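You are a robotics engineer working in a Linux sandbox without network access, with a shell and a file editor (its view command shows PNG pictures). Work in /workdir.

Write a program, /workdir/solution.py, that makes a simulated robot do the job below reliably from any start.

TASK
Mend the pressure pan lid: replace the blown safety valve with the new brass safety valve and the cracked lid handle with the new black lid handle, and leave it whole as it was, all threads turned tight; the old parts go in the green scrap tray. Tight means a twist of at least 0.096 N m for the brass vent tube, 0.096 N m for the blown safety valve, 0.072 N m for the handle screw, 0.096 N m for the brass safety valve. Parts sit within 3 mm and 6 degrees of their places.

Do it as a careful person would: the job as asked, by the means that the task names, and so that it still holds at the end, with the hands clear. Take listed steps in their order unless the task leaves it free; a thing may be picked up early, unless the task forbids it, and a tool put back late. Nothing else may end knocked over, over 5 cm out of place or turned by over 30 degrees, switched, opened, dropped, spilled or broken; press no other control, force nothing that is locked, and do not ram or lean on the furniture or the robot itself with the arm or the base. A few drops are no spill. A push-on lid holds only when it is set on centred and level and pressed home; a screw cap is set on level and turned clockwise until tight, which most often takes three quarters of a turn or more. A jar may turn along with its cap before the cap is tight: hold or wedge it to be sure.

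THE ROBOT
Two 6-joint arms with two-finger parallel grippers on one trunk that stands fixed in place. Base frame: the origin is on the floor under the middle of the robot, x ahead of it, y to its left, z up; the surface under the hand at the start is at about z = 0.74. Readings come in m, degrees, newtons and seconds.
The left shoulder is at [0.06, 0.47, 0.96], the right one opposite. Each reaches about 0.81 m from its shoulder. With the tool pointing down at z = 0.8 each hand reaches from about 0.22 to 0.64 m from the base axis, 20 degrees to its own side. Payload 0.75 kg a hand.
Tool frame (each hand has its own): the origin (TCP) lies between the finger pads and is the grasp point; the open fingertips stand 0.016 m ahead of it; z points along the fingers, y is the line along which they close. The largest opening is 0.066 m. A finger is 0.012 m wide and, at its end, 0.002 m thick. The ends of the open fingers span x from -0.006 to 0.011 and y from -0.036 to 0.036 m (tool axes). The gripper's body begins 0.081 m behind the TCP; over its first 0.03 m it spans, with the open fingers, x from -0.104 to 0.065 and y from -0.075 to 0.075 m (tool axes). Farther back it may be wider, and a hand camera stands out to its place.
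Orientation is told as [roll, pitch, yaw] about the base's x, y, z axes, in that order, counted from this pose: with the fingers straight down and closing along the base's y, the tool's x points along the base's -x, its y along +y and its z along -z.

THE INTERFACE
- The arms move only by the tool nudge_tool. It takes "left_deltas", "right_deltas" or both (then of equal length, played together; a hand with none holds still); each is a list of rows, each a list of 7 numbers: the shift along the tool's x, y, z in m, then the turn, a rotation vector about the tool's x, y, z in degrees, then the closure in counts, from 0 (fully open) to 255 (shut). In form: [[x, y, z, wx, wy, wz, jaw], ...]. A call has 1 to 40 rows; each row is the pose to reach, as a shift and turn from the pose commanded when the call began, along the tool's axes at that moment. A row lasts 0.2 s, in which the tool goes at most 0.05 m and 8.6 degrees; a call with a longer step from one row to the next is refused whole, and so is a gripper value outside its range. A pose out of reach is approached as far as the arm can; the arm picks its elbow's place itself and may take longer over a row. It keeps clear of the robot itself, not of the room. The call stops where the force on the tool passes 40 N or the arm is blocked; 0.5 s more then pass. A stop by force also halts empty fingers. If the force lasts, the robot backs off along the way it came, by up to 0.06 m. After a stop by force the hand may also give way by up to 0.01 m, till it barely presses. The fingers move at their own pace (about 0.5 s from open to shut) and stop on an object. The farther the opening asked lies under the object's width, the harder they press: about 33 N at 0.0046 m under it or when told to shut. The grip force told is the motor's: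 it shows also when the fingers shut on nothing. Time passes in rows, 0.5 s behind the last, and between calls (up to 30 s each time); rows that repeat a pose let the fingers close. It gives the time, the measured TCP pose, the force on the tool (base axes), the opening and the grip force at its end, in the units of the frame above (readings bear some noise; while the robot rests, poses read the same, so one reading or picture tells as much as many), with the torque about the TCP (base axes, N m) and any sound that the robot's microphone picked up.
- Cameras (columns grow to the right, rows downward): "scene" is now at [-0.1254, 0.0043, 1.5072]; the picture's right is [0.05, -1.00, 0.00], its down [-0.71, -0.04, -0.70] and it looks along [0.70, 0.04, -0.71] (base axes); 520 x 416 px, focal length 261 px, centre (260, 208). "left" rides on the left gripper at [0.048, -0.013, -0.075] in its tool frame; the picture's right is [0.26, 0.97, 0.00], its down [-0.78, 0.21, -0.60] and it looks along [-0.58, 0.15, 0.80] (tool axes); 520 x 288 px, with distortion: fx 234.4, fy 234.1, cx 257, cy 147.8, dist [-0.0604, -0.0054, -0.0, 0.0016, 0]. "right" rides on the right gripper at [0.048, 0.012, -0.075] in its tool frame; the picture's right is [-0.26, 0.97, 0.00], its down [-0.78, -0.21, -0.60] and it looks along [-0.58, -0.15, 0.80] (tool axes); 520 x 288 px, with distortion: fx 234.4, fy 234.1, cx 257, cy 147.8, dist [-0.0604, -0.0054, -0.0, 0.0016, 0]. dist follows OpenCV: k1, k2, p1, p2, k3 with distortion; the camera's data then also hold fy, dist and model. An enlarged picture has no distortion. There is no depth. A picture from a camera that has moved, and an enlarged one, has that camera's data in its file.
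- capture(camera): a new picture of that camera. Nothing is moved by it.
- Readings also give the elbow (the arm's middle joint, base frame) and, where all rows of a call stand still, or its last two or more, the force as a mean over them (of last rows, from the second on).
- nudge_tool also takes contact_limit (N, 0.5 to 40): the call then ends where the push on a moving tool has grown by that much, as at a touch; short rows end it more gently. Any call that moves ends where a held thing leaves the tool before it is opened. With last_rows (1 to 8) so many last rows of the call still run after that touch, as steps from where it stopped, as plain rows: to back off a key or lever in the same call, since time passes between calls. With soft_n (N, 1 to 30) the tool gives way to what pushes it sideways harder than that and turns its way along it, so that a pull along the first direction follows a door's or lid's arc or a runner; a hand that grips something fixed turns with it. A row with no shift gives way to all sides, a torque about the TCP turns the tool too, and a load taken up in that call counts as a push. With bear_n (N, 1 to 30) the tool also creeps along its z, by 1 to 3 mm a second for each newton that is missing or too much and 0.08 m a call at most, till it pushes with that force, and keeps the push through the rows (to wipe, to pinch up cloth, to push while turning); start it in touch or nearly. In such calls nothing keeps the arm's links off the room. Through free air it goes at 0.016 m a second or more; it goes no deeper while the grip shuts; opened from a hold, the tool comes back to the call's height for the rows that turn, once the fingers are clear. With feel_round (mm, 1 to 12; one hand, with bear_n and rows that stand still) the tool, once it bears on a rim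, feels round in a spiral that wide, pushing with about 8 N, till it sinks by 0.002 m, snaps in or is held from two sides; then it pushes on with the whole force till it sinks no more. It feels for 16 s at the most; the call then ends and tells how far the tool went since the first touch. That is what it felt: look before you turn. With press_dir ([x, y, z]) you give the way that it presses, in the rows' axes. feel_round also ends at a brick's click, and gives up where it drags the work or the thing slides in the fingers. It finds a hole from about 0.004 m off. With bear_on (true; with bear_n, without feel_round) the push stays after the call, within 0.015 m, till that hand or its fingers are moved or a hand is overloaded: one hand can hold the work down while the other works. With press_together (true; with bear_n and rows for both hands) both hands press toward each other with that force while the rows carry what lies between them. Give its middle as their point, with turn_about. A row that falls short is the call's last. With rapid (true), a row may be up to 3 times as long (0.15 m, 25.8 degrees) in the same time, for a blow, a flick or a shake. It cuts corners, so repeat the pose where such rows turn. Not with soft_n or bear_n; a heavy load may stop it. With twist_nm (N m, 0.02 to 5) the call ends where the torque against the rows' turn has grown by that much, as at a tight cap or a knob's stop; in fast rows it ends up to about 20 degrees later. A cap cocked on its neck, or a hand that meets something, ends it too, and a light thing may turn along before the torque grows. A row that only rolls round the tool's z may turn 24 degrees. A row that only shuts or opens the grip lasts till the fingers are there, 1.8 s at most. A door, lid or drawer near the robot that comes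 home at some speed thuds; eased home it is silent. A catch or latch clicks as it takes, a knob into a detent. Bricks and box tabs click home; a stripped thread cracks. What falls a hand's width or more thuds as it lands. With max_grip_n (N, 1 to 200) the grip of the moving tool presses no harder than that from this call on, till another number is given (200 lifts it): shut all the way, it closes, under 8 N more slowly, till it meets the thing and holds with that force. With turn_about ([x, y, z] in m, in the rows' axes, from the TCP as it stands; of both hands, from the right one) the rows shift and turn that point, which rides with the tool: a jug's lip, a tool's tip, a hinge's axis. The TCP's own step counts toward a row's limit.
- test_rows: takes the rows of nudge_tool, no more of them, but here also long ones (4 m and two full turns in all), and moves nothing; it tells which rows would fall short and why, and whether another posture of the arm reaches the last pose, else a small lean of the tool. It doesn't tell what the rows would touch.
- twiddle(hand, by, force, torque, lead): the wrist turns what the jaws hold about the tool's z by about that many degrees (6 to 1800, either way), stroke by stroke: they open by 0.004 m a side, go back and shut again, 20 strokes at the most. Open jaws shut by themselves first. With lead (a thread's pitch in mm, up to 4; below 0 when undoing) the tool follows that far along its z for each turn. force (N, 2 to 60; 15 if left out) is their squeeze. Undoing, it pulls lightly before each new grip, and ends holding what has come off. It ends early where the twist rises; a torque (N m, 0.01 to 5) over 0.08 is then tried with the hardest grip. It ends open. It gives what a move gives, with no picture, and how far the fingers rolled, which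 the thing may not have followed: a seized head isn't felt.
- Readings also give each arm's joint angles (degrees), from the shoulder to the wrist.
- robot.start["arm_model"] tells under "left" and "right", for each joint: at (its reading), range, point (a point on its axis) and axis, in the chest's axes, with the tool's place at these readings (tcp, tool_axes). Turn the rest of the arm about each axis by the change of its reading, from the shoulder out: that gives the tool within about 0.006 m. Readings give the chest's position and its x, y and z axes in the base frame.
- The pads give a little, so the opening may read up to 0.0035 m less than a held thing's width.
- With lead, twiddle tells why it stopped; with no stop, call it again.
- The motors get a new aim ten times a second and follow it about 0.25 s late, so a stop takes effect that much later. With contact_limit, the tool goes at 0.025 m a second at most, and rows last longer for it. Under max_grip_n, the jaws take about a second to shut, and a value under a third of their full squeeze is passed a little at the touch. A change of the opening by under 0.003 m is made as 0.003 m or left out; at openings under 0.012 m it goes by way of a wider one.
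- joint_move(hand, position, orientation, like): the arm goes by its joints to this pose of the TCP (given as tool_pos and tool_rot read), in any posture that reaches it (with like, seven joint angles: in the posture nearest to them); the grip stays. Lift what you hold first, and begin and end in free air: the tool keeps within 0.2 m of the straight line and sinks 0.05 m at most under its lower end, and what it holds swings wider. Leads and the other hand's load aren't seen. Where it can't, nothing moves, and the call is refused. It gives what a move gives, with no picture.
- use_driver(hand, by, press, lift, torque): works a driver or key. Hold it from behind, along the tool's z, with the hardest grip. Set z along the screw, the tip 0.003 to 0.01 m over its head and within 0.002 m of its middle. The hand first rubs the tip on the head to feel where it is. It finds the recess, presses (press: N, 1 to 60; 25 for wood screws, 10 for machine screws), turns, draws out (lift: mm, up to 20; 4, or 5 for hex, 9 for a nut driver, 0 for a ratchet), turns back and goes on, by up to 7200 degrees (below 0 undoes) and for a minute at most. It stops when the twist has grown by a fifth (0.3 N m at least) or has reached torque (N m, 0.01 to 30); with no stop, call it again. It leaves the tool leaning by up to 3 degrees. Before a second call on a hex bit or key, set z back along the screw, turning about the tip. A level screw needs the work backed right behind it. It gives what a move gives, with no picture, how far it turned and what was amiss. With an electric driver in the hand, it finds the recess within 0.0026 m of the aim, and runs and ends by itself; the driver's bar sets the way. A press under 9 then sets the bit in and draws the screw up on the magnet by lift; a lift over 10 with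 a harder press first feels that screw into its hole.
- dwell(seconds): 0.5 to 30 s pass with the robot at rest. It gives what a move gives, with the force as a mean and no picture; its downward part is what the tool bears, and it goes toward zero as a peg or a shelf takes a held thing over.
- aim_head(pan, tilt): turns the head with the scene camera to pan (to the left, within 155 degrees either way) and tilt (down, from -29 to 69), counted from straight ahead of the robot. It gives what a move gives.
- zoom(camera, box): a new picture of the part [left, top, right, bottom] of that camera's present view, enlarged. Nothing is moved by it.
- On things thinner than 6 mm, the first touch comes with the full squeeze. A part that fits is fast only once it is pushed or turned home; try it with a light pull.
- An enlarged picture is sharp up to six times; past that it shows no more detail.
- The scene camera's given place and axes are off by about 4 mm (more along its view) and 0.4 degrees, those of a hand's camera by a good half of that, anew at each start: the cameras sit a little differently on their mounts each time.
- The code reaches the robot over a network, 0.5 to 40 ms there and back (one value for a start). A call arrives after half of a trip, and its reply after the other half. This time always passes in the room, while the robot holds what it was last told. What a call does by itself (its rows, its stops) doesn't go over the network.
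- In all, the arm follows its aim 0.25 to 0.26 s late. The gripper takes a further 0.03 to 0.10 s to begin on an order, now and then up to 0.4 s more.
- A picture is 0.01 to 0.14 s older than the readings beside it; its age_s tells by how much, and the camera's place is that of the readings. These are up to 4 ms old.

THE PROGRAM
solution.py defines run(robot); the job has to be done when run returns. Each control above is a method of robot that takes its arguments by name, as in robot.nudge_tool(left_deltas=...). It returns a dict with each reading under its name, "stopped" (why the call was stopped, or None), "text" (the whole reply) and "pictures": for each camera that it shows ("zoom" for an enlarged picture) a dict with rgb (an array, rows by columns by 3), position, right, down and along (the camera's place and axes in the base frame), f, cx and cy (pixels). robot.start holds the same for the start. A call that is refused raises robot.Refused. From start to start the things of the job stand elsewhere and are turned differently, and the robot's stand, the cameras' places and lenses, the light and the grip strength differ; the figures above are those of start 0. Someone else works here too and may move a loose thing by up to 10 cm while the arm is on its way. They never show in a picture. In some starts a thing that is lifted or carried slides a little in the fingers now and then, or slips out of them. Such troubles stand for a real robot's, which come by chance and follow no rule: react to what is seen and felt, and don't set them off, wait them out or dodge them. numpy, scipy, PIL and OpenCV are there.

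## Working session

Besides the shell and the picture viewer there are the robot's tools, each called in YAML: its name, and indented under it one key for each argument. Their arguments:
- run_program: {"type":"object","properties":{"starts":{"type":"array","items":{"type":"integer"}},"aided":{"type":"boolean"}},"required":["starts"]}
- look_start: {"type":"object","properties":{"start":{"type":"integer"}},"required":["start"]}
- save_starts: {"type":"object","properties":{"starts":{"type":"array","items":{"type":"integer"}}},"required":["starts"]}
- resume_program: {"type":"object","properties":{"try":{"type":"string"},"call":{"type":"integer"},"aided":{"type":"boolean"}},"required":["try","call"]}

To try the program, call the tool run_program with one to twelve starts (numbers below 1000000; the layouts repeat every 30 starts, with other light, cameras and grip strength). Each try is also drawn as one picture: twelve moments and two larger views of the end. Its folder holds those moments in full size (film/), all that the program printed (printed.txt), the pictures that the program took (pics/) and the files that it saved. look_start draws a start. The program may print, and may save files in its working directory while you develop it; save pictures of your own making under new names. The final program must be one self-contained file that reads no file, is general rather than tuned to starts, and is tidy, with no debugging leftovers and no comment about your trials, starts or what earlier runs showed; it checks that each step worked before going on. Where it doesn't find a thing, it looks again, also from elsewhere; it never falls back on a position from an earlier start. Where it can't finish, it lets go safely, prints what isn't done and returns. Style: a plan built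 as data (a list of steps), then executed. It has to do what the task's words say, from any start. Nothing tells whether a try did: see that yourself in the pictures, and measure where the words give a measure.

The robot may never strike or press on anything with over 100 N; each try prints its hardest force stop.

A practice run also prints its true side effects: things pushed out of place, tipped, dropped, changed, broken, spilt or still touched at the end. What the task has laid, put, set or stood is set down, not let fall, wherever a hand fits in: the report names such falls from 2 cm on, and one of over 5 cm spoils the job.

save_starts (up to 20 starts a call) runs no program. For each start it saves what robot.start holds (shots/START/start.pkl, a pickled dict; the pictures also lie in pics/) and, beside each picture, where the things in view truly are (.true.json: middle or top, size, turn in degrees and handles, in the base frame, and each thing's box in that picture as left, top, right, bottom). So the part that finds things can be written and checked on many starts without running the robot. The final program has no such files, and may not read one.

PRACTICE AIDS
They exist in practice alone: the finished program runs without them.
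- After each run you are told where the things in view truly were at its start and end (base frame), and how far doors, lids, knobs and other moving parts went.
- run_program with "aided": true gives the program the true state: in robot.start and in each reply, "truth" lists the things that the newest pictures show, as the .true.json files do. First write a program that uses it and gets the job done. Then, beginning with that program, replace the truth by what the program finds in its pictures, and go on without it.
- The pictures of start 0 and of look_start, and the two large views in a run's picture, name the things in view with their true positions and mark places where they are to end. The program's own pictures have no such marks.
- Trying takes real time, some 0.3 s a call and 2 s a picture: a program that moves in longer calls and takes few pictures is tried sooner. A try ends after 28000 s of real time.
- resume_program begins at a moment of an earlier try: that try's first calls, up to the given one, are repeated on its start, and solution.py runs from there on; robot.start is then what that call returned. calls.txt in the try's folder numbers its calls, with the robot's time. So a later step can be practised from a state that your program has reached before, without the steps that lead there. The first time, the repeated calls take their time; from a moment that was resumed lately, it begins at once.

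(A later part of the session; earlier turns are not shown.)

View /workdir/view/v1.png

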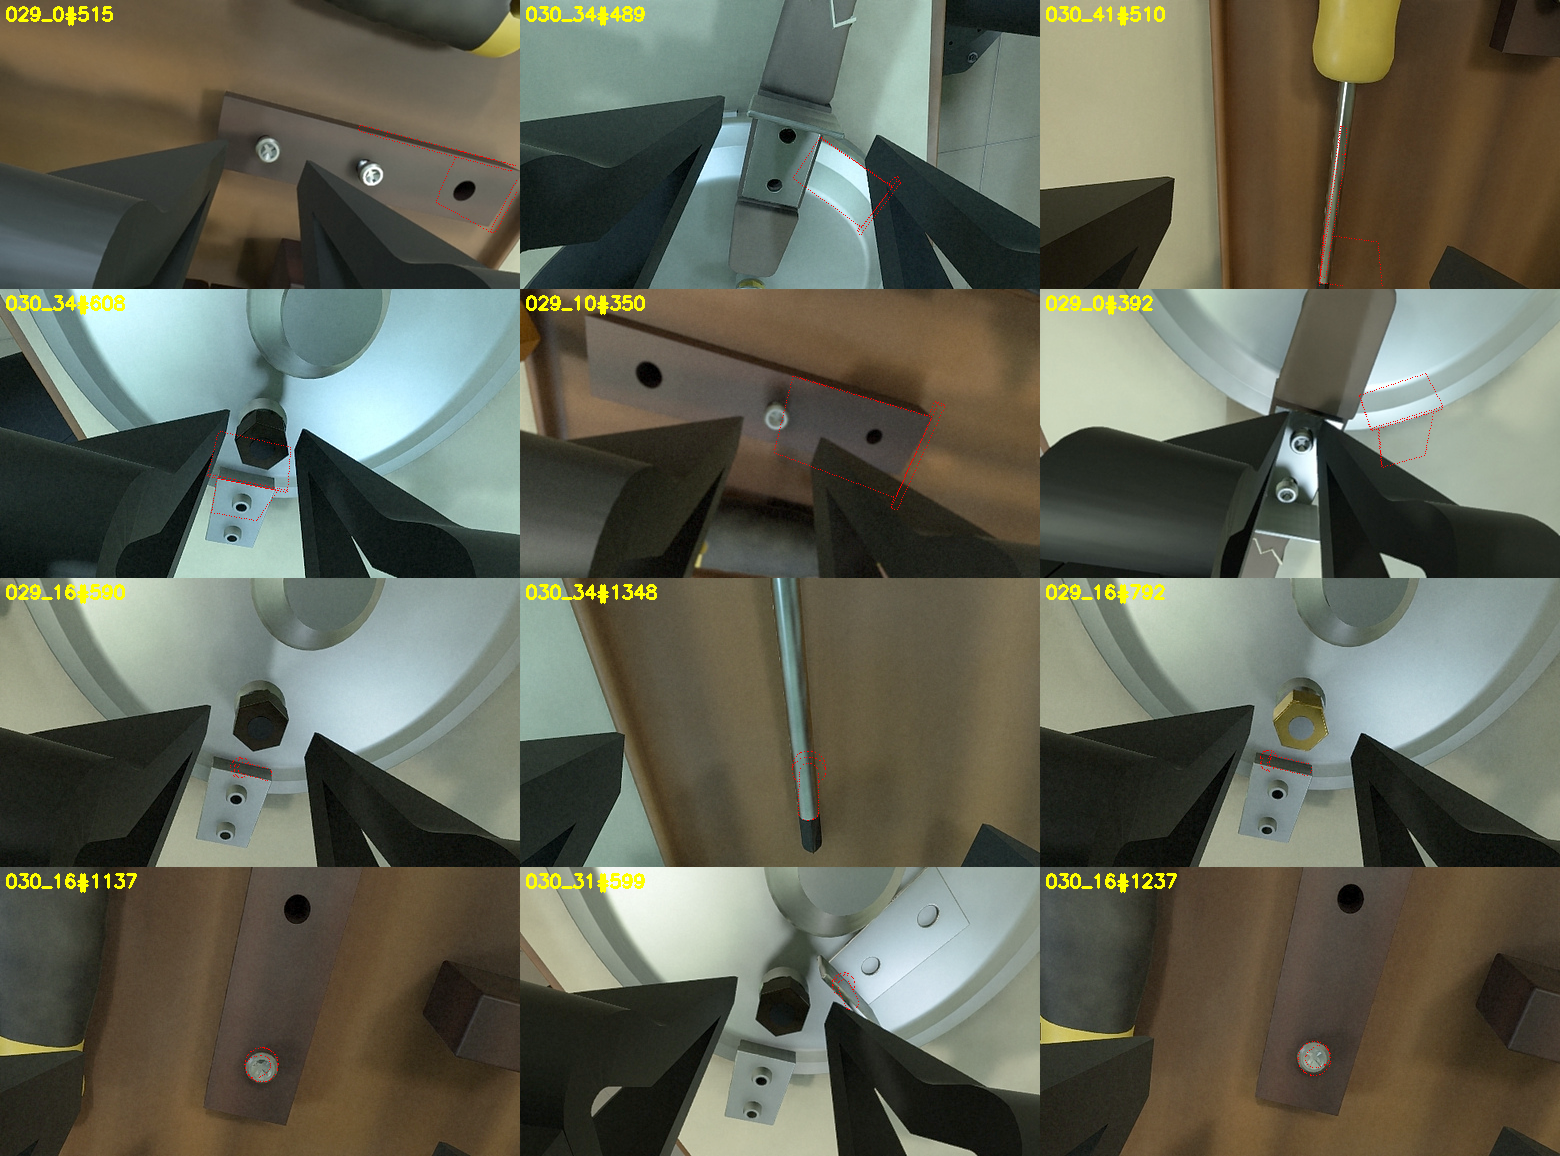

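```bash
cd /workdir && wc -l src/*.py exp/*.py && cat src/10_geom.py src/20_vision.py
```

```text
   207 src/10_geom.py
   262 src/20_vision.py
    71 src/30_models.py
   394 src/40_arm.py
   131 src/50_things.py
   221 src/60_bench.py
   174 src/65_find.py
   370 src/70_handling.py
   276 src/80_job.py
    63 src/90_plan.py
     2 exp/blob.py
   155 exp/dev.py
    27 exp/e1.py
     3 exp/opt.py
    16 exp/stand.py
    32 exp/truth.py
    51 exp/watch.py
  2455 total
from collections import Counter, namedtuple
from contextlib import suppress
from copy import copy
from itertools import product
from operator import attrgetter

import cv2
import numpy as np
from scipy.linalg import block_diag
from scipy.spatial import ConvexHull
from scipy.spatial.transform import Rotation

MM = 0.001
TABLE = 0.74
UP = np.array([0.0, 0.0, 1.0])
DOWNWARD = np.diag([-1.0, 1.0, -1.0])


# ---------------------------------------------------------------- poses (4 x 4 matrices)

def turn(degrees):
    """Rotation matrix of a rotation vector in degrees."""
    return cv2.Rodrigues(np.radians(np.asarray(degrees, float)))[0]


def turn_of(rot):
    """Rotation vector in degrees of a rotation matrix."""
    axis = np.array([rot[2, 1] - rot[1, 2], rot[0, 2] - rot[2, 0], rot[1, 0] - rot[0, 1]]) / 2
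    sine, cosine = np.sqrt(axis @ axis), (np.trace(rot) - 1) / 2
    if sine < 1e-6 and cosine < 0:
        return Rotation.from_matrix(rot).as_rotvec(degrees=True)
    return axis * np.degrees(np.arctan2(sine, cosine) / sine if sine > 0 else 1.0)


def pose(pos=(0, 0, 0), rot=None):
    out = np.eye(4)
    out[:3, 3] = pos
    if rot is not None:
        out[:3, :3] = rot
    return out


def shift(x=0.0, y=0.0, z=0.0):
    return pose((x, y, z))


def spin(degrees):
    return pose(rot=turn((0, 0, degrees)))


def flat(x, y, z, yaw):
    return pose((x, y, z), turn((0, 0, yaw)))


def inv(a):
    return pose(-a[:3, :3].T @ a[:3, 3], a[:3, :3].T)


def carry(a, points):
    return np.asarray(points, float) @ a[:3, :3].T + a[:3, 3]


def yaw_of(a):
    return float(np.degrees(np.arctan2(a[1, 0], a[0, 0])))


def wrap(degrees, period=360.0):
    return (degrees + period / 2) % period - period / 2


def unit(v):
    v = np.asarray(v, float)
    return v / np.maximum(np.linalg.norm(v, axis=-1, keepdims=True), 1e-12)


def angle_between(a, b):
    return float(np.degrees(np.arccos(np.clip(unit(a) @ unit(b), -1, 1))))


def align(a, b):
    """The least rotation that takes direction a to direction b."""
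    axis = np.cross(unit(a), unit(b))
    if np.linalg.norm(axis) < 1e-9:
        axis = np.cross(unit(a), (0.6, 0.8, 0.01))
    return turn(unit(axis) * angle_between(a, b))


def twist(step, about):
    """The motion of a shift (m) and a turn (degrees) about a point."""
    rot = turn(step[3:])
    return pose(about - rot @ about + step[:3], rot)


def twist_of(motion, about):
    return np.r_[carry(motion, about) - about, turn_of(motion[:3, :3])]


# ---------------------------------------------------------------- shapes (given in mm)

class Solid:
    """A convex body. Its outline counts as an edge, and so does every fold sharper than `fold`.
    One without weight isn't looked for; one that doesn't block is hollow."""

    def __init__(self, points, fold=28.0, weight=1.0, blocks=True):
        self.points = np.asarray(points, float) * MM
        self.weight, self.blocks = weight, blocks
        hull = ConvexHull(self.points)
        face, corner = np.nonzero(hull.neighbors > np.arange(len(hull.neighbors))[:, None])
        other = hull.neighbors[face, corner]
        normals = hull.equations[:, :3]
        bend = np.degrees(np.arccos(np.clip((normals[face] * normals[other]).sum(1), -1, 1)))
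        real = bend > 0.05
        face, corner, other = face[real], corner[real], other[real]
        self.starts = self.points[hull.simplices[face, (corner + 1) % 3]]
        self.ends = self.points[hull.simplices[face, (corner + 2) % 3]]
        self.sides = hull.equations[face], hull.equations[other]
        self.sharp = bend[real] > fold
        self.planes = hull.equations[np.unique(hull.equations.round(6), axis=0, return_index=True)[1]]
        self.middle = (self.points.min(0) + self.points.max(0)) / 2
        self.radius = np.linalg.norm(self.points - self.middle, axis=1).max()

    def moved(self, by):
        other, back = copy(self), inv(by)
        for name in ("points", "starts", "ends", "middle"):
            setattr(other, name, carry(by, getattr(self, name)))
        other.sides, other.planes = [side @ back for side in self.sides], self.planes @ back
        return other

    def edges(self, eye):
        first, second = (side[:, :3] @ eye + side[:, 3] > 0 for side in self.sides)
        seen = (first != second) | (first & self.sharp)
        return self.starts[seen], self.ends[seen]

    def hides(self, eye, points, margin):
        rays = points - eye
        way = unit(rays)
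        near = np.linalg.norm(np.cross(way, self.middle - eye), axis=1) < self.radius + abs(margin)
        out = np.zeros(len(points), bool)
        if near.any():
            slope = rays[near] @ self.planes[:, :3].T
            slope[np.abs(slope) < 1e-12] = 1e-12
            at = -(self.planes[:, :3] @ eye + self.planes[:, 3] - margin) / slope
            enter = np.where(slope < 0, at, 0.0).max(1)
            out[near] = enter < np.where(slope > 0, at, 1.0).min(1)
        return out

    def depth(self, points):
        """How far each point lies outside (at least), or inside where negative."""
        return (points @ self.planes[:, :3].T + self.planes[:, 3]).max(1)


class Ring:
    """A circle drawn on a surface that faces up, such as the rim of a hole."""

    blocks = False

    def __init__(self, x, y, z, radius, weight=1.0):
        self.points = np.array(circle(radius, z, x, y, 64)) * MM
        self.normal, self.weight = UP, weight

    def moved(self, by):
        other = copy(self)
        other.points, other.normal = carry(by, self.points), by[:3, :3] @ self.normal
        return other

    def edges(self, eye):
        keep = slice(None) if (eye - self.points[0]) @ self.normal > 0 else slice(0)
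        return self.points[keep], np.roll(self.points, 1, 0)[keep]


def circle(radius, z, x=0.0, y=0.0, n=48):
    return [(x + radius * np.cos(a), y + radius * np.sin(a), z) for a in np.arange(n) * 2 * np.pi / n]


def lathe(profile, x=0.0, y=0.0, n=48, **options):
    return Solid([p for radius, z in profile for p in circle(radius, z, x, y, n)], **options)


def box(x0, x1, half_y, z0, z1, y=0.0, **options):
    return Solid([(x, y + side, z) for x in (x0, x1) for side in (-half_y, half_y) for z in (z0, z1)], **options)


def rounded(corners, radius, **options):
    """The hull of balls round the given points: only its outline shows."""
    ball = [(radius * np.cos(e) * np.cos(a), radius * np.cos(e) * np.sin(a), radius * np.sin(e))
            for e in np.radians(np.arange(-90, 91, 30)) for a in np.radians(np.arange(0, 360, 30))]
    return Solid((np.array(corners, float)[:, None] + ball).reshape(-1, 3), fold=180.0, **options)


def moved(model, by):
    return [part.moved(by) for part in model]


def samples(model, step):
    """Points along the edges of a model, about a step apart."""
    points = np.vstack([np.linspace(a, b, int(np.linalg.norm(b - a) / step * 2) + 2)
                        for part in model if part.blocks for a, b in zip(part.starts, part.ends)])
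    return points[np.unique((points / step).round(), axis=0, return_index=True)[1]]


def clearance(solids, points, most):
    """How far the points stay from the solids and the table, up to `most`."""
    least, low, high = min(most, points[:, 2].min() - TABLE), points.min(0) - most, points.max(0) + most
    for solid in solids:
        if (solid.middle + solid.radius > low).all() and (solid.middle - solid.radius < high).all():
            least = min(least, solid.depth(points).min())
    return least


# ---------------------------------------------------------------- pictures and edge fitting

GOOD, FAIR = 0.55, 0.35
score_of, cost_of = attrgetter("score"), attrgetter("cost")


class View:
    """One picture with the pose of its camera in the frame that the models are placed in."""

    def __init__(self, picture, camera=None):
        self.rgb = np.asarray(picture["rgb"])
        self.height, self.width = self.rgb.shape[:2]
        axes = np.array([picture["right"], picture["down"], picture["along"]], float).T
        u, _, v = np.linalg.svd(axes)
        self.camera = pose(picture["position"], u @ v) if camera is None else camera
        self.focal = np.array([picture["f"], picture.get("fy") or picture["f"]], float)
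        self.centre = np.array([picture["cx"], picture["cy"]], float)
        dist = picture.get("dist")
        self.dist = np.zeros(5) if dist is None else np.asarray(dist, float)
        self.smooth = cv2.GaussianBlur(self.rgb.astype(np.float32), (0, 0), 0.8)

    @property
    def eye(self):
        return self.camera[:3, 3]

    def bend(self, xy):
        k1, k2, p1, p2, k3 = self.dist
        x, y = xy[..., 0], xy[..., 1]
        r2 = np.minimum(x * x + y * y, 3.0)
        gain = 1 + r2 * (k1 + r2 * (k2 + r2 * k3))
        return np.stack([x * gain + 2 * p1 * x * y + p2 * (r2 + 2 * x * x),
                         y * gain + p1 * (r2 + 2 * y * y) + 2 * p2 * x * y], -1)

    def project(self, points):
        local = (np.asarray(points, float) - self.eye) @ self.camera[:3, :3]
        return self.bend(local[..., :2] / np.maximum(local[..., 2:], 1e-4)) * self.focal + self.centre

    def rays(self, pixels):
        seen = (np.asarray(pixels, float) - self.centre) / self.focal
        xy = seen.copy()
        for _ in range(8):
            xy += seen - self.bend(xy)
        return np.concatenate([xy, np.ones_like(xy[..., :1])], -1) @ self.camera[:3, :3].T

    def at_height(self, pixels, z):
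        rays = self.rays(pixels)
        return self.eye + rays * (z - self.eye[2]) / np.minimum(rays[..., 2:], -1e-6)

    def scale(self, point):
        """Pixels per metre at a point."""
        return self.focal[0] / max((point - self.eye) @ self.camera[:3, 2], 0.01)

    def inside(self, pixels, margin=0.0):
        return ((pixels > margin) & (pixels < np.array([self.width, self.height]) - margin)).all(-1)

    def from_above(self, middle, half, grain):
        """The same picture as a camera here that looks straight down shows it, round a point."""
        focal, size = (self.eye[2] - middle[2]) / grain, int(2 * half / grain)
        centre = size / 2 + (middle - self.eye)[[1, 0]] / grain
        data = dict(position=self.eye, right=(0, -1, 0), down=(-1, 0, 0), along=-UP, f=focal, cx=centre[0], cy=centre[1])
        grid = np.stack(np.meshgrid(np.arange(size), np.arange(size)), -1) + 0.5
        points = View(dict(data, rgb=self.rgb)).at_height(grid, middle[2])
        return View(dict(data, rgb=self.read(self.rgb, self.project(points))))

    def read(self, image, pixels):
        where = (np.asarray(pixels) - 0.5).astype(np.float32)
        return cv2.remap(image, where[..., 0], where[..., 1], cv2.INTER_LINEAR, borderMode=cv2.BORDER_REPLICATE)


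class Outline:
    """Points on those edges of a placed model that a view shows, in the model's frame."""

    def __init__(self, view, model, place, others=(), spacing=4.0, most=700):
        eye = carry(inv(place), view.eye)
        starts, ends, weights = [], [], []
        for part in model:
            if part.weight > 0:
                a, b = part.edges(eye)
                starts.append(a), ends.append(b), weights.append(np.full(len(a), part.weight))
        starts, ends, weights = (np.concatenate(x) for x in (starts, ends, weights))
        a, b = view.project(carry(place, starts)), view.project(carry(place, ends))
        size = np.array([view.width, view.height])
        outside = (np.maximum(a, b) < 0).any(1) | (np.minimum(a, b) > size).any(1)
        lengths = np.where(outside, 0.0, np.minimum(np.linalg.norm(b - a, axis=1), 2000.0))
        total = np.cumsum(lengths)
        marks = np.arange(0.5, total[-1] if len(total) else 0.0, max(spacing, lengths.sum() / (2 * most)))
        edge = np.searchsorted(total, marks)
        along = (1 - (total[edge] - marks) / lengths[edge])[:, None]
        points = starts[edge] + along * (ends - starts)[edge]
        keep = view.inside(view.project(carry(place, points)), 3)
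        keep &= ~hidden(view.eye, carry(place, points), [(model, place)], -0.12 * MM)
        for other, where, margin in others:
            keep &= ~hidden(view.eye, carry(place, points), [(other, where)], margin)
        self.view = view
        self.points, self.weights = points[keep], weights[edge][keep]
        self.tangents = unit((ends - starts)[edge][keep])

    def in_picture(self, place):
        pixels = self.view.project(carry(place, self.points))
        along = unit(self.view.project(carry(place, self.points + 1e-4 * self.tangents)) - pixels)
        return pixels, along, along[:, ::-1] * (1, -1)

    def match(self, place, spread):
        """For each point the likeliest edge near it: where it is, its normal and how clear it is."""
        reach = int(np.clip(2.5 * spread, 3, 40)) + 2
        pixels, along, across = self.in_picture(place)
        line = pixels[:, None] + across[:, None] * np.arange(-reach - 1, reach + 2)[:, None]
        colour = sum(self.view.read(self.view.smooth, line + step * along[:, None]) for step in (-1.5, 0, 1.5)) / 3
        strength, steep = (np.sqrt(((x[:, 2:] - x[:, :-2]) ** 2).mean(2)) for x in (tone_of(colour), colour))
        strength *= self.view.inside(line[:, 1:-1], 1)
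        mid, before, after = strength[:, 3:-3], strength[:, 2:-4], strength[:, 4:-2]
        clear = np.clip(mid - 0.025, 0, None) / (mid + 0.06) * (mid >= before) * (mid > after)
        best = (clear * np.exp(-0.5 * (np.arange(3 - reach, reach - 2) / spread) ** 2)).argmax(1)
        rows, top = np.arange(len(pixels)), best + 3
        for _ in range(2):
            top = top - 1 + np.stack([steep[rows, top + k] for k in (-1, 0, 1)]).argmax(0)
        before, mid, after = (steep[rows, top + k] for k in (-1, 0, 1))
        offsets = top - reach + np.clip(0.5 * (after - before) / np.maximum(2 * mid - before - after, 1e-6), -0.5, 0.5)
        return pixels + across * offsets[:, None], across, clear[rows, best]


def tone_of(colour):
    return np.log(colour + 22)


def hidden(eye, points, bodies, margin):
    out = np.zeros(len(points), bool)
    for model, place in bodies:
        back = inv(place)
        local_eye, local = carry(back, eye), carry(back, points)
        for part in model:
            if part.blocks and len(points):
                out |= part.hides(local_eye, local, margin)
    return out


Rider = namedtuple("Rider", "model seat expected doubt about")
Fit = namedtuple("Fit", "place score count doubt seats", defaults=(0.0, 0, None, ()))


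def doubts(shift_by, turn_by, axes=np.eye(3)):
    """The covariance of a place that is unsure along (m) and round (degrees) three axes."""
    both = np.kron(np.eye(2), axes)
    return both @ np.diag(np.r_[np.broadcast_to(shift_by, 3), np.broadcast_to(turn_by, 3)] ** 2 + 1e-12) @ both.T


def fit(views, model, place, doubt, about=(0, 0, 0), others=(), start=2.0 * MM, expected=None, riders=()):
    """Slide a model onto its edges, and with it the `riders` that have some play on it. `doubt` is how far it
    may stray from `expected`, along and round its own axes at the point `about`; `start` is how far off its
    edges may be at first. The score is the share of the edges that the pictures confirm."""
    bodies = [Rider(model, place, place if expected is None else expected, doubt, np.asarray(about, float)), *riders]
    seats, slack = [body.seat for body in bodies], np.linalg.cholesky(block_diag(*(body.doubt for body in bodies)))
    for step, share in enumerate((1, 1, 0.7, 0.5, 0.35, 0.25, 0.15, 0.1, 0.05, 0, 0)):
        places = [seats[0]] + [seats[0] @ seat for seat in seats[1:]]
        if step % 4 == 0:
            near = [(body.model, where, 0.0) for body, where in zip(bodies, places)]
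            outlines = [(k, Outline(view, body.model or view.model, places[k], [*others, *near[:k], *near[k + 1:]]))
                        for view in views for k, body in enumerate(bodies)]
            outlines = [(k, outline) for k, outline in outlines if len(outline.points) > 3]
        if not outlines:
            return Fit(place)
        rows = []
        for k, outline in outlines:
            view, points = outline.view, carry(places[k], outline.points)
            scale, pixels = view.scale(carry(places[0], about)), view.project(points)
            spread = max(share * start * scale, 1.0, 0.2 * MM * scale)
            goal, across, clear = outline.match(places[k], spread)
            pull = ((view.project(points + 1e-5 * np.eye(3)[:, None]) - pixels) * across).sum(2).T / 1e-5
            slope = np.zeros((len(points), len(bodies), 2, 3))
            for j in {0, k}:
                lever = points - carry(places[j], bodies[j].about)
                slope[:, j] = np.stack([pull, np.radians(np.cross(lever, pull))], 1) @ places[j][:3, :3]
            worth = min(0.15, 50 / sum(len(other.points) for _, other in outlines if other.view is view))
            rows.append((slope.reshape(len(points), -1), ((goal - pixels) * across).sum(1), clear * outline.weights,
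                         outline.weights, np.full(len(points), spread), np.full(len(points), worth)))
        slope, miss, weight, full, spread, worth = (np.concatenate(column) for column in zip(*rows))
        strayed = np.concatenate([twist_of(inv(body.expected) @ seat, body.about) for body, seat in zip(bodies, seats)])
        move, scaled = np.zeros(len(slack)), slope @ slack
        for _ in range(4):
            trust = worth * weight / (spread ** 2 * 0.5 + (miss - slope @ move) ** 2)
            left = np.linalg.inv(scaled.T @ (scaled * trust[:, None]) + np.eye(len(slack)))
            move = slack @ left @ (scaled.T @ (trust * miss) - np.linalg.solve(slack, strayed))
        seats = [seat @ twist(part, body.about) for body, seat, part in zip(bodies, seats, move.reshape(-1, 6))]
    score = (np.minimum(weight * 2, full) * (np.abs(miss - slope @ move) < 1.2 * spread)).sum() / full.sum()
    return Fit(seats[0], float(score), len(miss), (slack @ left @ slack.T)[:6, :6], seats[1:])


def responses(view, shrink):
    """For eight directions, how clearly an edge runs across each at every pixel of the shrunk picture."""
    small = cv2.resize(tone_of(view.smooth), None, fx=1 / shrink, fy=1 / shrink, interpolation=cv2.INTER_AREA)
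    gx, gy = (cv2.Sobel(small, cv2.CV_32F, dx, 1 - dx) / 4 for dx in (1, 0))
    xx, xy, yy = (gx * gx).mean(2), (gx * gy).mean(2), (gy * gy).mean(2)
    strength = np.sqrt(xx + yy)
    clear = np.clip(strength - 0.02, 0, None) / (strength + 0.07)
    maps = []
    for a in np.arange(8) * np.pi / 8:
        share = (xx * np.cos(a) ** 2 + xy * np.sin(2 * a) + yy * np.sin(a) ** 2) / (xx + yy + 1e-9)
        maps.append((clear * (share ** 3 - 0.3)).astype(np.float32))
    return maps


def seek(view, model, places, reach, about=(0, 0, 0), others=(), grain=0.8 * MM, keep=3, level=False, apart=0.0):
    """Slide the outline of each trial place across the picture by up to `reach`, at its distance or else
    `level`. Gives the best scores with their places, which lie `apart` from each other or stem from different trials."""
    scale = view.scale(carry(places[0], about))
    shrink = max(1, int(round(grain * scale)))
    span = int(np.ceil(reach * scale / shrink))
    maps = [np.pad(m, span + 1) for m in responses(view, shrink)]
    found, blot = [], max(2, int(apart * scale / shrink))
    for place in places:
        outline = Outline(view, model, place, others, spacing=max(3.0, 1.5 * shrink), most=250)
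        if len(outline.points) < 8:
            continue
        pixels, _, across = outline.in_picture(place)
        bins = np.round(np.arctan2(across[:, 1], across[:, 0]) * 8 / np.pi).astype(int) % 8
        total = np.zeros((2 * span + 1,) * 2, np.float32)
        for (u, v), k, weight in zip((pixels / shrink).astype(int) + 1, bins, outline.weights):
            total += weight * maps[k][v:v + 2 * span + 1, u:u + 2 * span + 1]
        total /= outline.weights.sum()
        for _ in range(keep if apart or len(places) < 12 else 1):
            v, u = np.unravel_index(total.argmax(), total.shape)
            point = carry(place, about)
            pixel = view.project(point) + (np.array([u, v]) - span) * shrink
            there = (view.at_height(pixel, point[2]) if level
                     else view.eye + view.rays(pixel) * view.focal[0] / view.scale(point))
            found.append((float(total[v, u]), pose(there - point) @ place))
            total[max(v - blot, 0):v + blot + 1, max(u - blot, 0):u + blot + 1] = -1
    best = []
    for score, place in sorted(found, key=lambda f: -f[0]):
        if len(best) < keep and all(np.linalg.norm(carry(place, about) - carry(other, about)) >= apart for _, other in best):
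            best.append((score, place))
    return best


def find(views, model, place, doubt, about, others, riders=()):
    """Seek a model as far round a place as the doubt allows, then fit it."""
    spread, whole = np.sqrt(np.diag(doubt)), model + [part for rider in riders for part in moved(rider.model, rider.seat)]
    reach = max(min(3 * spread[:3].max(), 35 * MM), 2 * spread[:3].max(), 3 * MM)
    shown = views[0].height / views[0].scale(carry(place, about))
    size = min(max(np.abs(part.points - about).max() for part in whole), shown / 2)
    grain = max(reach / 14, np.radians(spread[3:].max()) * size / 12, 0.3 * MM)
    pitch = np.degrees(2.5 * grain / size)
    turns = np.array(list(product(*(range(-steps, steps + 1) for steps in (2.5 * spread[3:] / pitch).astype(int)))))
    turns = turns if len(turns) < 150 else turns[np.count_nonzero(turns, axis=1) < 2]
    trials = [place @ twist(np.r_[0, 0, 0, pitch * steps], about) for steps in turns]
    peaks = [start for _, start in seek(views[0], whole, trials, reach, about, others, grain, keep=2)]
    starts = [(start, 4 * grain) for start in [place] + peaks[:1]] + [(start, 1.7 * grain) for start in peaks]
    return max((fit(views, model, start, doubt, about, others, min(off, 0.15 * size), place, riders) for start, off in starts),
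               key=score_of)


def find_any(views, model, place, guesses, about, others, riders=()):
    """`find` with ever wider doubts, till the fit is good. Gives the best fit and which doubt led to it."""
    fits = []
    for doubt in guesses:
        fits.append(find(views, model, place, doubt, about, others, riders))
        if fits[-1].score > GOOD:
            break
    which = int(np.argmax([seen.score - 0.04 * k for k, seen in enumerate(fits)]))
    return fits[which], which
```

```bash
cd /workdir && cat src/30_models.py src/50_things.py
```

```text
# ---------------------------------------------------------------- the things, in mm
# Every part of the lid is drawn where it sits on the whole lid: origin on the table under the lid's
# middle, x along the handle. Screws and valves have their origin under the middle of the head.

def sections(*cuts):
    return [(x, side * y, z) for x, y, heights in cuts for side in (-1, 1) for z in heights]


def pair(corners, opening, **options):
    return [Solid([(x, side * (opening / MM / 2 + y), z) for x, y, z in corners], **options) for side in (-1, 1)]


def basin(half_x, half_y, corner, wall, top, chamfer=0):
    """A tray: its outline, its floor and its four walls."""
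    outline = [p for x in (-1, 1) for y in (-1, 1) for z, inset in ((0, chamfer), (2 * chamfer, 0), (top, 0))
               for p in circle(corner - inset, z, x * (half_x - corner), y * (half_y - corner), 24)]
    return ([Solid(outline, fold=60, blocks=False), box(-half_x + 3, half_x - 3, half_y - 3, 0, 4, weight=0)]
            + [box(side * half_x, side * (half_x - wall), half_y - corner / 2, 0, top, weight=0) for side in (-1, 1)]
            + [box(corner / 2 - half_x, half_x - corner / 2, wall / 2, 0, top, side * (half_y - wall / 2), weight=0)
               for side in (-1, 1)])


FINGER_END = [(-1.7, -0.07, 16), (8.34, -0.07, 16), (-1.7, 1.5, 16), (8.34, 1.5, 16)]
FINGER_TIP = FINGER_END + [(-12.2, 2.8, -14), (13, 2.8, -14), (-4, 19, -14), (14.2, 14.8, -14)]
FINGER = FINGER_END + [(-30.4, 7.8, -66), (21.1, 7.8, -66), (-8, 49.3, -66), (24.4, 37.8, -66)]
KNUCKLE = [(x, y, z) for y in (9, 27) for x, z in ((15, -24.5), (21.5, -39), (27.7, -51), (12, -70), (0, -70))]
FINGER_POINTS = np.vstack([samples(pair(FINGER_TIP, 0)[1:], 3.5 * MM), samples(pair(FINGER, 0)[1:] + pair(KNUCKLE, 0)[1:], 12 * MM)])
BODY_POINTS = MM * np.array([(x, y, -74) for x in np.linspace(-110, 70, 10) for y in np.linspace(-80, 80, 7)]
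                            + [(x, y, -115) for x in (-110, 70) for y in np.linspace(-80, 80, 7)]
                            + [(x, y, -57) for x in (45, 70) for y in (-35, 0, 35)])
TIP = np.array([0.0, 0.0, 16 * MM])


def fingers(opening):
    return pair(FINGER_TIP, opening, fold=180)


def hand(opening):
    return pair(FINGER, opening, weight=0) + pair(KNUCKLE, opening, weight=0)


def hand_points(opening):
    finger = FINGER_POINTS + (0, opening / 2, 0)
    return np.vstack([finger, finger * (1, -1, 1), BODY_POINTS])


SCREW = [lathe([(4.5, 0), (4.5, 2.8), (3.64, 4)]), Ring(0, 0, 4, 2.75), lathe([(2, -18), (2.5, -17.3), (2.5, 0)], fold=60, weight=2)]
SLOT = MM * np.array([[[(r, side * y, 1.15 * r - 3.15) for r in np.linspace(0.9, 2.45, 6)] for side in (-1, 1)] for y in (0.54, 0.78)])
VALVE = [lathe([(10.35, 0), (10.35, 10.9)], n=6), lathe([(4.45, 10.9), (4.45, 12)]), lathe([(3.9, -7), (3.9, 0)])]
GUARD = [box(77, 121, 13, 50, 52), box(121, 123, 16.8, 50, 72)] + [Ring(x, 0, 52, 3.33) for x in (86, 110)]
HANDLE = [box(74, 124, 15, 36, 50),
          rounded(sections((36, 9.24, (53.2, 54.4)), (71.1, 11.94, (53.2, 54.4))), 3),
          rounded(sections((127.5, 10.7, (36.1, 46)), (160.6, 8.07, (36.1, 46))), 4),
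          rounded(sections((160.6, 8.07, (36.1, 46)), (242, 11.4, (36.1, 46)), (247.4, 9.25, (36.1, 46)),
                           (250.9, 5.7, (36.1, 46))), 4),
          rounded(sections((235.9, 7.55, (3, 36)), (245.2, 7.55, (3, 36))), 3)]
HANDLE += [Ring(x, 0, 50, 3.16) for x in (86, 110)]
LID = [lathe([(98.3, 0), (98.3, 17.9)], n=96), lathe([(88.05, 20.3), (75.1, 26.6)], n=96),
       lathe([(11, 26.7), (9.5, 36.4)]), lathe([(10.5, 28.7), (9.53, 36.4)], 46), Ring(46, 0, 36.4, 4.4),
       box(75.4, 121.8, 13.55, 21, 36), lathe([(14.67, 46.7), (14.67, 67.85), (7.8, 71.4)]), lathe([(7.8, 71.4), (7.8, 80.7)])]
LID += [part for x in (86, 110) for part in (lathe([(4.82, 36), (4.82, 39.8), (4, 41.45)], x), Ring(x, 0, 41.45, 2.6))]
STUDS = 5.4 * MM
RACK_TOP, RACK_HOLES = 19.0, ((-30.3, 3.1), (-70.4, 3.1), (-115.5, 4.45))
TRAY = basin(160, 110, 17, 5, 12.5) + [box(-134, -12.3, 13, 4, RACK_TOP), box(-66.3, -50.6, 19.5, 4, 40, 65.5)]
TRAY += [Ring(x, 0, RACK_TOP, radius, weight=2) for x, radius in RACK_HOLES]
SCRAP = basin(149.3, 79.2, 14, 4, 29, 2)
DRIVER = moved([lathe([(10, -101), (15.5, -95), (16, -55), (14, -30), (10.5, -17)], n=24, fold=180),
                lathe([(10.5, -17), (11, -5), (7, 0)], n=24, fold=180), lathe([(2.5, 0), (2.5, 102)], n=12, fold=180)],
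               pose((0, 0, 13 * MM), turn((0, 93.4, 0))))


# ---------------------------------------------------------------- what is known of the things

Grip = namedtuple("Grip", "tool width cost")
Thread = namedtuple("Thread", "pitch length period width opening leeway press")
Post = namedtuple("Post", "seat tool half rest")


def grips(pinches, pads):
    """All ways to hold a thing, each as the tool's pose in the thing's frame. A pinch is a point, the line
    to close along, the width there and a cost; a pad is where that point lies on the fingers, and a cost."""
    for point, line, width, cost in pinches:
        for y in (unit(line), -unit(line)):
            for angle in np.arange(0, 360, 7.5):
                x = turn(y * angle) @ unit(np.cross(y, UP + (1e-6, 0, 0)))
                rot = np.array([x, y, np.cross(x, y)]).T
                for across, deep, extra in pads:
                    tool = pose(np.array(point) * MM - rot @ (TIP + (across * MM, 0, -deep * MM)), rot)
                    yield Grip(tool, width * MM, cost + extra)


def round_about(point, angles, width, cost=0.0):
    return [(point, turn((0, 0, angle))[:, 0], width, cost) for angle in angles]


class Kind:
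    """One sort of thing: where to look at it (`focus`, in pictures so high), the point that goes first into
    its seat (`foot`), how to hold it, which of its sides can lie down, and from what slant it rocks onto the first."""

    def __init__(self, model, focus, spans, foot=(0, 0, 0), pinches=(), pads=(), downs=(), thread=None, slants=()):
        self.model, self.spans, self.thread = model, spans, thread
        self.focus, self.foot = np.array(focus) * MM, np.array(foot) * MM
        self.grips = list(grips(pinches, pads))
        self.spins = range(0, 360, thread.period or 30) if thread else [0]
        corners = np.vstack([part.points for part in model])
        self.size = np.ptp(corners, axis=0).max()
        self.points = samples(model, self.size / 16)
        faces, self.middle = ConvexHull(corners).equations[:, :3], (corners.min(0) + corners.max(0)) / 2

        def lying(tilt):
            return shift(*-carry(tilt, self.middle)[:2], -carry(tilt, corners)[:, 2].min()) @ tilt

        self.rests = [lying(pose(rot=align(faces[(faces @ unit(down)).argmax()], -UP))) for down in downs]
        self.slants = [lying(pose(rot=turn((slant, 0, 0))) @ self.rests[0]) for slant in slants]
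        self.leans = [lying(pose(rot=turn((0, tilt, 0))) @ spin(angle)) for tilt in (22, 45, 65, 90, 115, 135, 158)
                      for angle in range(0, thread.period or 1, 30)] if thread else self.rests

    def turned(self, postures):
        """Postures in all the headings, some degrees apart, in which they look different."""
        def period(posture):
            return self.thread.period or 1 if self.thread and abs(posture[2, 2]) > 0.99 else 360
        return [spin(heading) @ posture for posture in postures for heading in range(0, period(posture), 15 if self.size < 0.1 else 5)]


X, Y = np.eye(3)[:2]
SCREWS = Kind(SCREW, (0, 0, -4), (0.10, 0.036), (0, 0, -18), round_about((0, 0, 1.5), range(0, 180, 30), 9.0),
              [(2.8, 4, 0), (5, 3.5, 0.8), (2.8, 2.2, 0.8), (5, 2, 1.4)], [(1, 0, -0.1), UP],
              Thread(0.8 * MM, 4.8 * MM, None, 9 * MM, 0.013, 1.2 * MM, 6))
VALVES = Kind(VALVE, (0, 0, 3), (0.10, 0.04), (0, 0, -7),
              round_about((0, 0, 5.5), (30, 90, 150), 17.9) + round_about((0, 0, 5.5), (0, 60, 120), 20.7, 2.0),
              [(2, 6, 0), (4, 4, 0.4), (5, 2.5, 1.0)], [-UP, (0.866, 0.5, 0), UP], Thread(1.3 * MM, 4.0 * MM, 60, 18 * MM, 0.028, 1.6 * MM, 14))
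GUARDS = Kind(GUARD, (105, 0, 54), (0.11, 0.055), (98, 0, 50),
              [((122, 0, 63), Y, 33.6, 0), ((100, 0, 51), Y, 26, 3), ((88, 0, 51), UP, 2, 3), ((122, 0, 64), X, 2, 3)],
              [(2.5, 6, 0), (4, 3, 1)], [-UP, X, Y, -Y, (-0.41, 0, 0.91)])
HANDLES = Kind(HANDLE, (112, 0, 48), (0.2, 0.075), (98, 0, 36),
               [((x, 0, z), line, width, cost) for x, z, cost in ((112, 44, 0), (140, 41, 0.3), (175, 41, 0.5))
                for line, width in ((Y, 30), (UP, 16))] + [((240.5, 0, 8), X, 15.3, 3)],
               [(3, 5.5, 0), (4, 3, 1)], [(-0.2, 0, -1), Y, -Y, UP], slants=(-14, 14))
LIDS = Kind(LID, (85, 0, 45), (0.2, 0.06), pinches=[((95, 0, 40), Y, 30, 0)], pads=[(3, 10, 0), (3, 3, 1)])
TRAYS = Kind(TRAY, (-50, 0, 19), (0.2, 0.06))
SCRAPS = Kind(SCRAP, (0, 0, 15), (0.3,))
DRIVERS = Kind(DRIVER, (-50, 0, 15), (0.2,))


def work_pose(x, z, lean=0.0):
    return shift(x * MM, 0, z * MM) @ pose(rot=turn((0, -lean, 0)) @ DOWNWARD) @ shift(0, 0, -TIP[2])


INNER = Post(shift(86 * MM, 0, 52 * MM), work_pose(87.2, 52.4), 19, 0)
OUTER = Post(shift(110 * MM, 0, 52 * MM), work_pose(110.2, 53.6, 8), 19, 4)
VENT = Post(shift(46 * MM, 0, 36.4 * MM), work_pose(47, 39.3), 30, 0)


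class Thing:
    """A thing and its `seat` on its `holder`: a tray, the lid, an arm or, without one, the table."""

    def __init__(self, name, kind, holder=None, seat=None, post=None, seen=True):
        self.name, self.kind, self.holder, self.seat, self.post = name, kind, holder, seat, post
        self.seen, self.lost, self.score = seen, False, 0.0
        self.viewer, self.stray, self.slots, self.hints = None, None, None, []
        self.wound = self.full if post and holder else 0.0

    @property
    def full(self):
        """The degrees that take a screw or valve from the start of its thread to its seat; `wound` counts them."""
        return 360 * self.kind.thread.length / self.kind.thread.pitch

    @property
    def rise(self):
        return self.seat[2, 3] - self.post.seat[2, 3]

    @property
    def place(self):
        return self.seat if self.holder is None else self.holder.place @ self.seat

    @property
    def focus(self):
        return carry(self.place, self.kind.focus)

    def put(self, holder, place):
        self.holder, self.seat = holder, place if holder is None else inv(holder.place) @ place


class Spot:
    """Where a thing is to go: any of some seats on a holder, `depth` deep in a hole. A hole wants an upright hand."""

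    def __init__(self, holder, seats, depth=0.0):
        self.holder, self.seats, self.depth = holder, seats, depth
        self.fuss = 2.2 if depth else 1.0

    def place(self, seat):
        return seat if self.holder is None else self.holder.place @ seat


class Lost(Trouble):
    """A thing is not where it was thought to be."""

    def __init__(self, thing):
        super().__init__(f"the {thing.name} is not where it was")
        thing.lost, thing.hints = True, [(thing.holder, thing.seat)]
```

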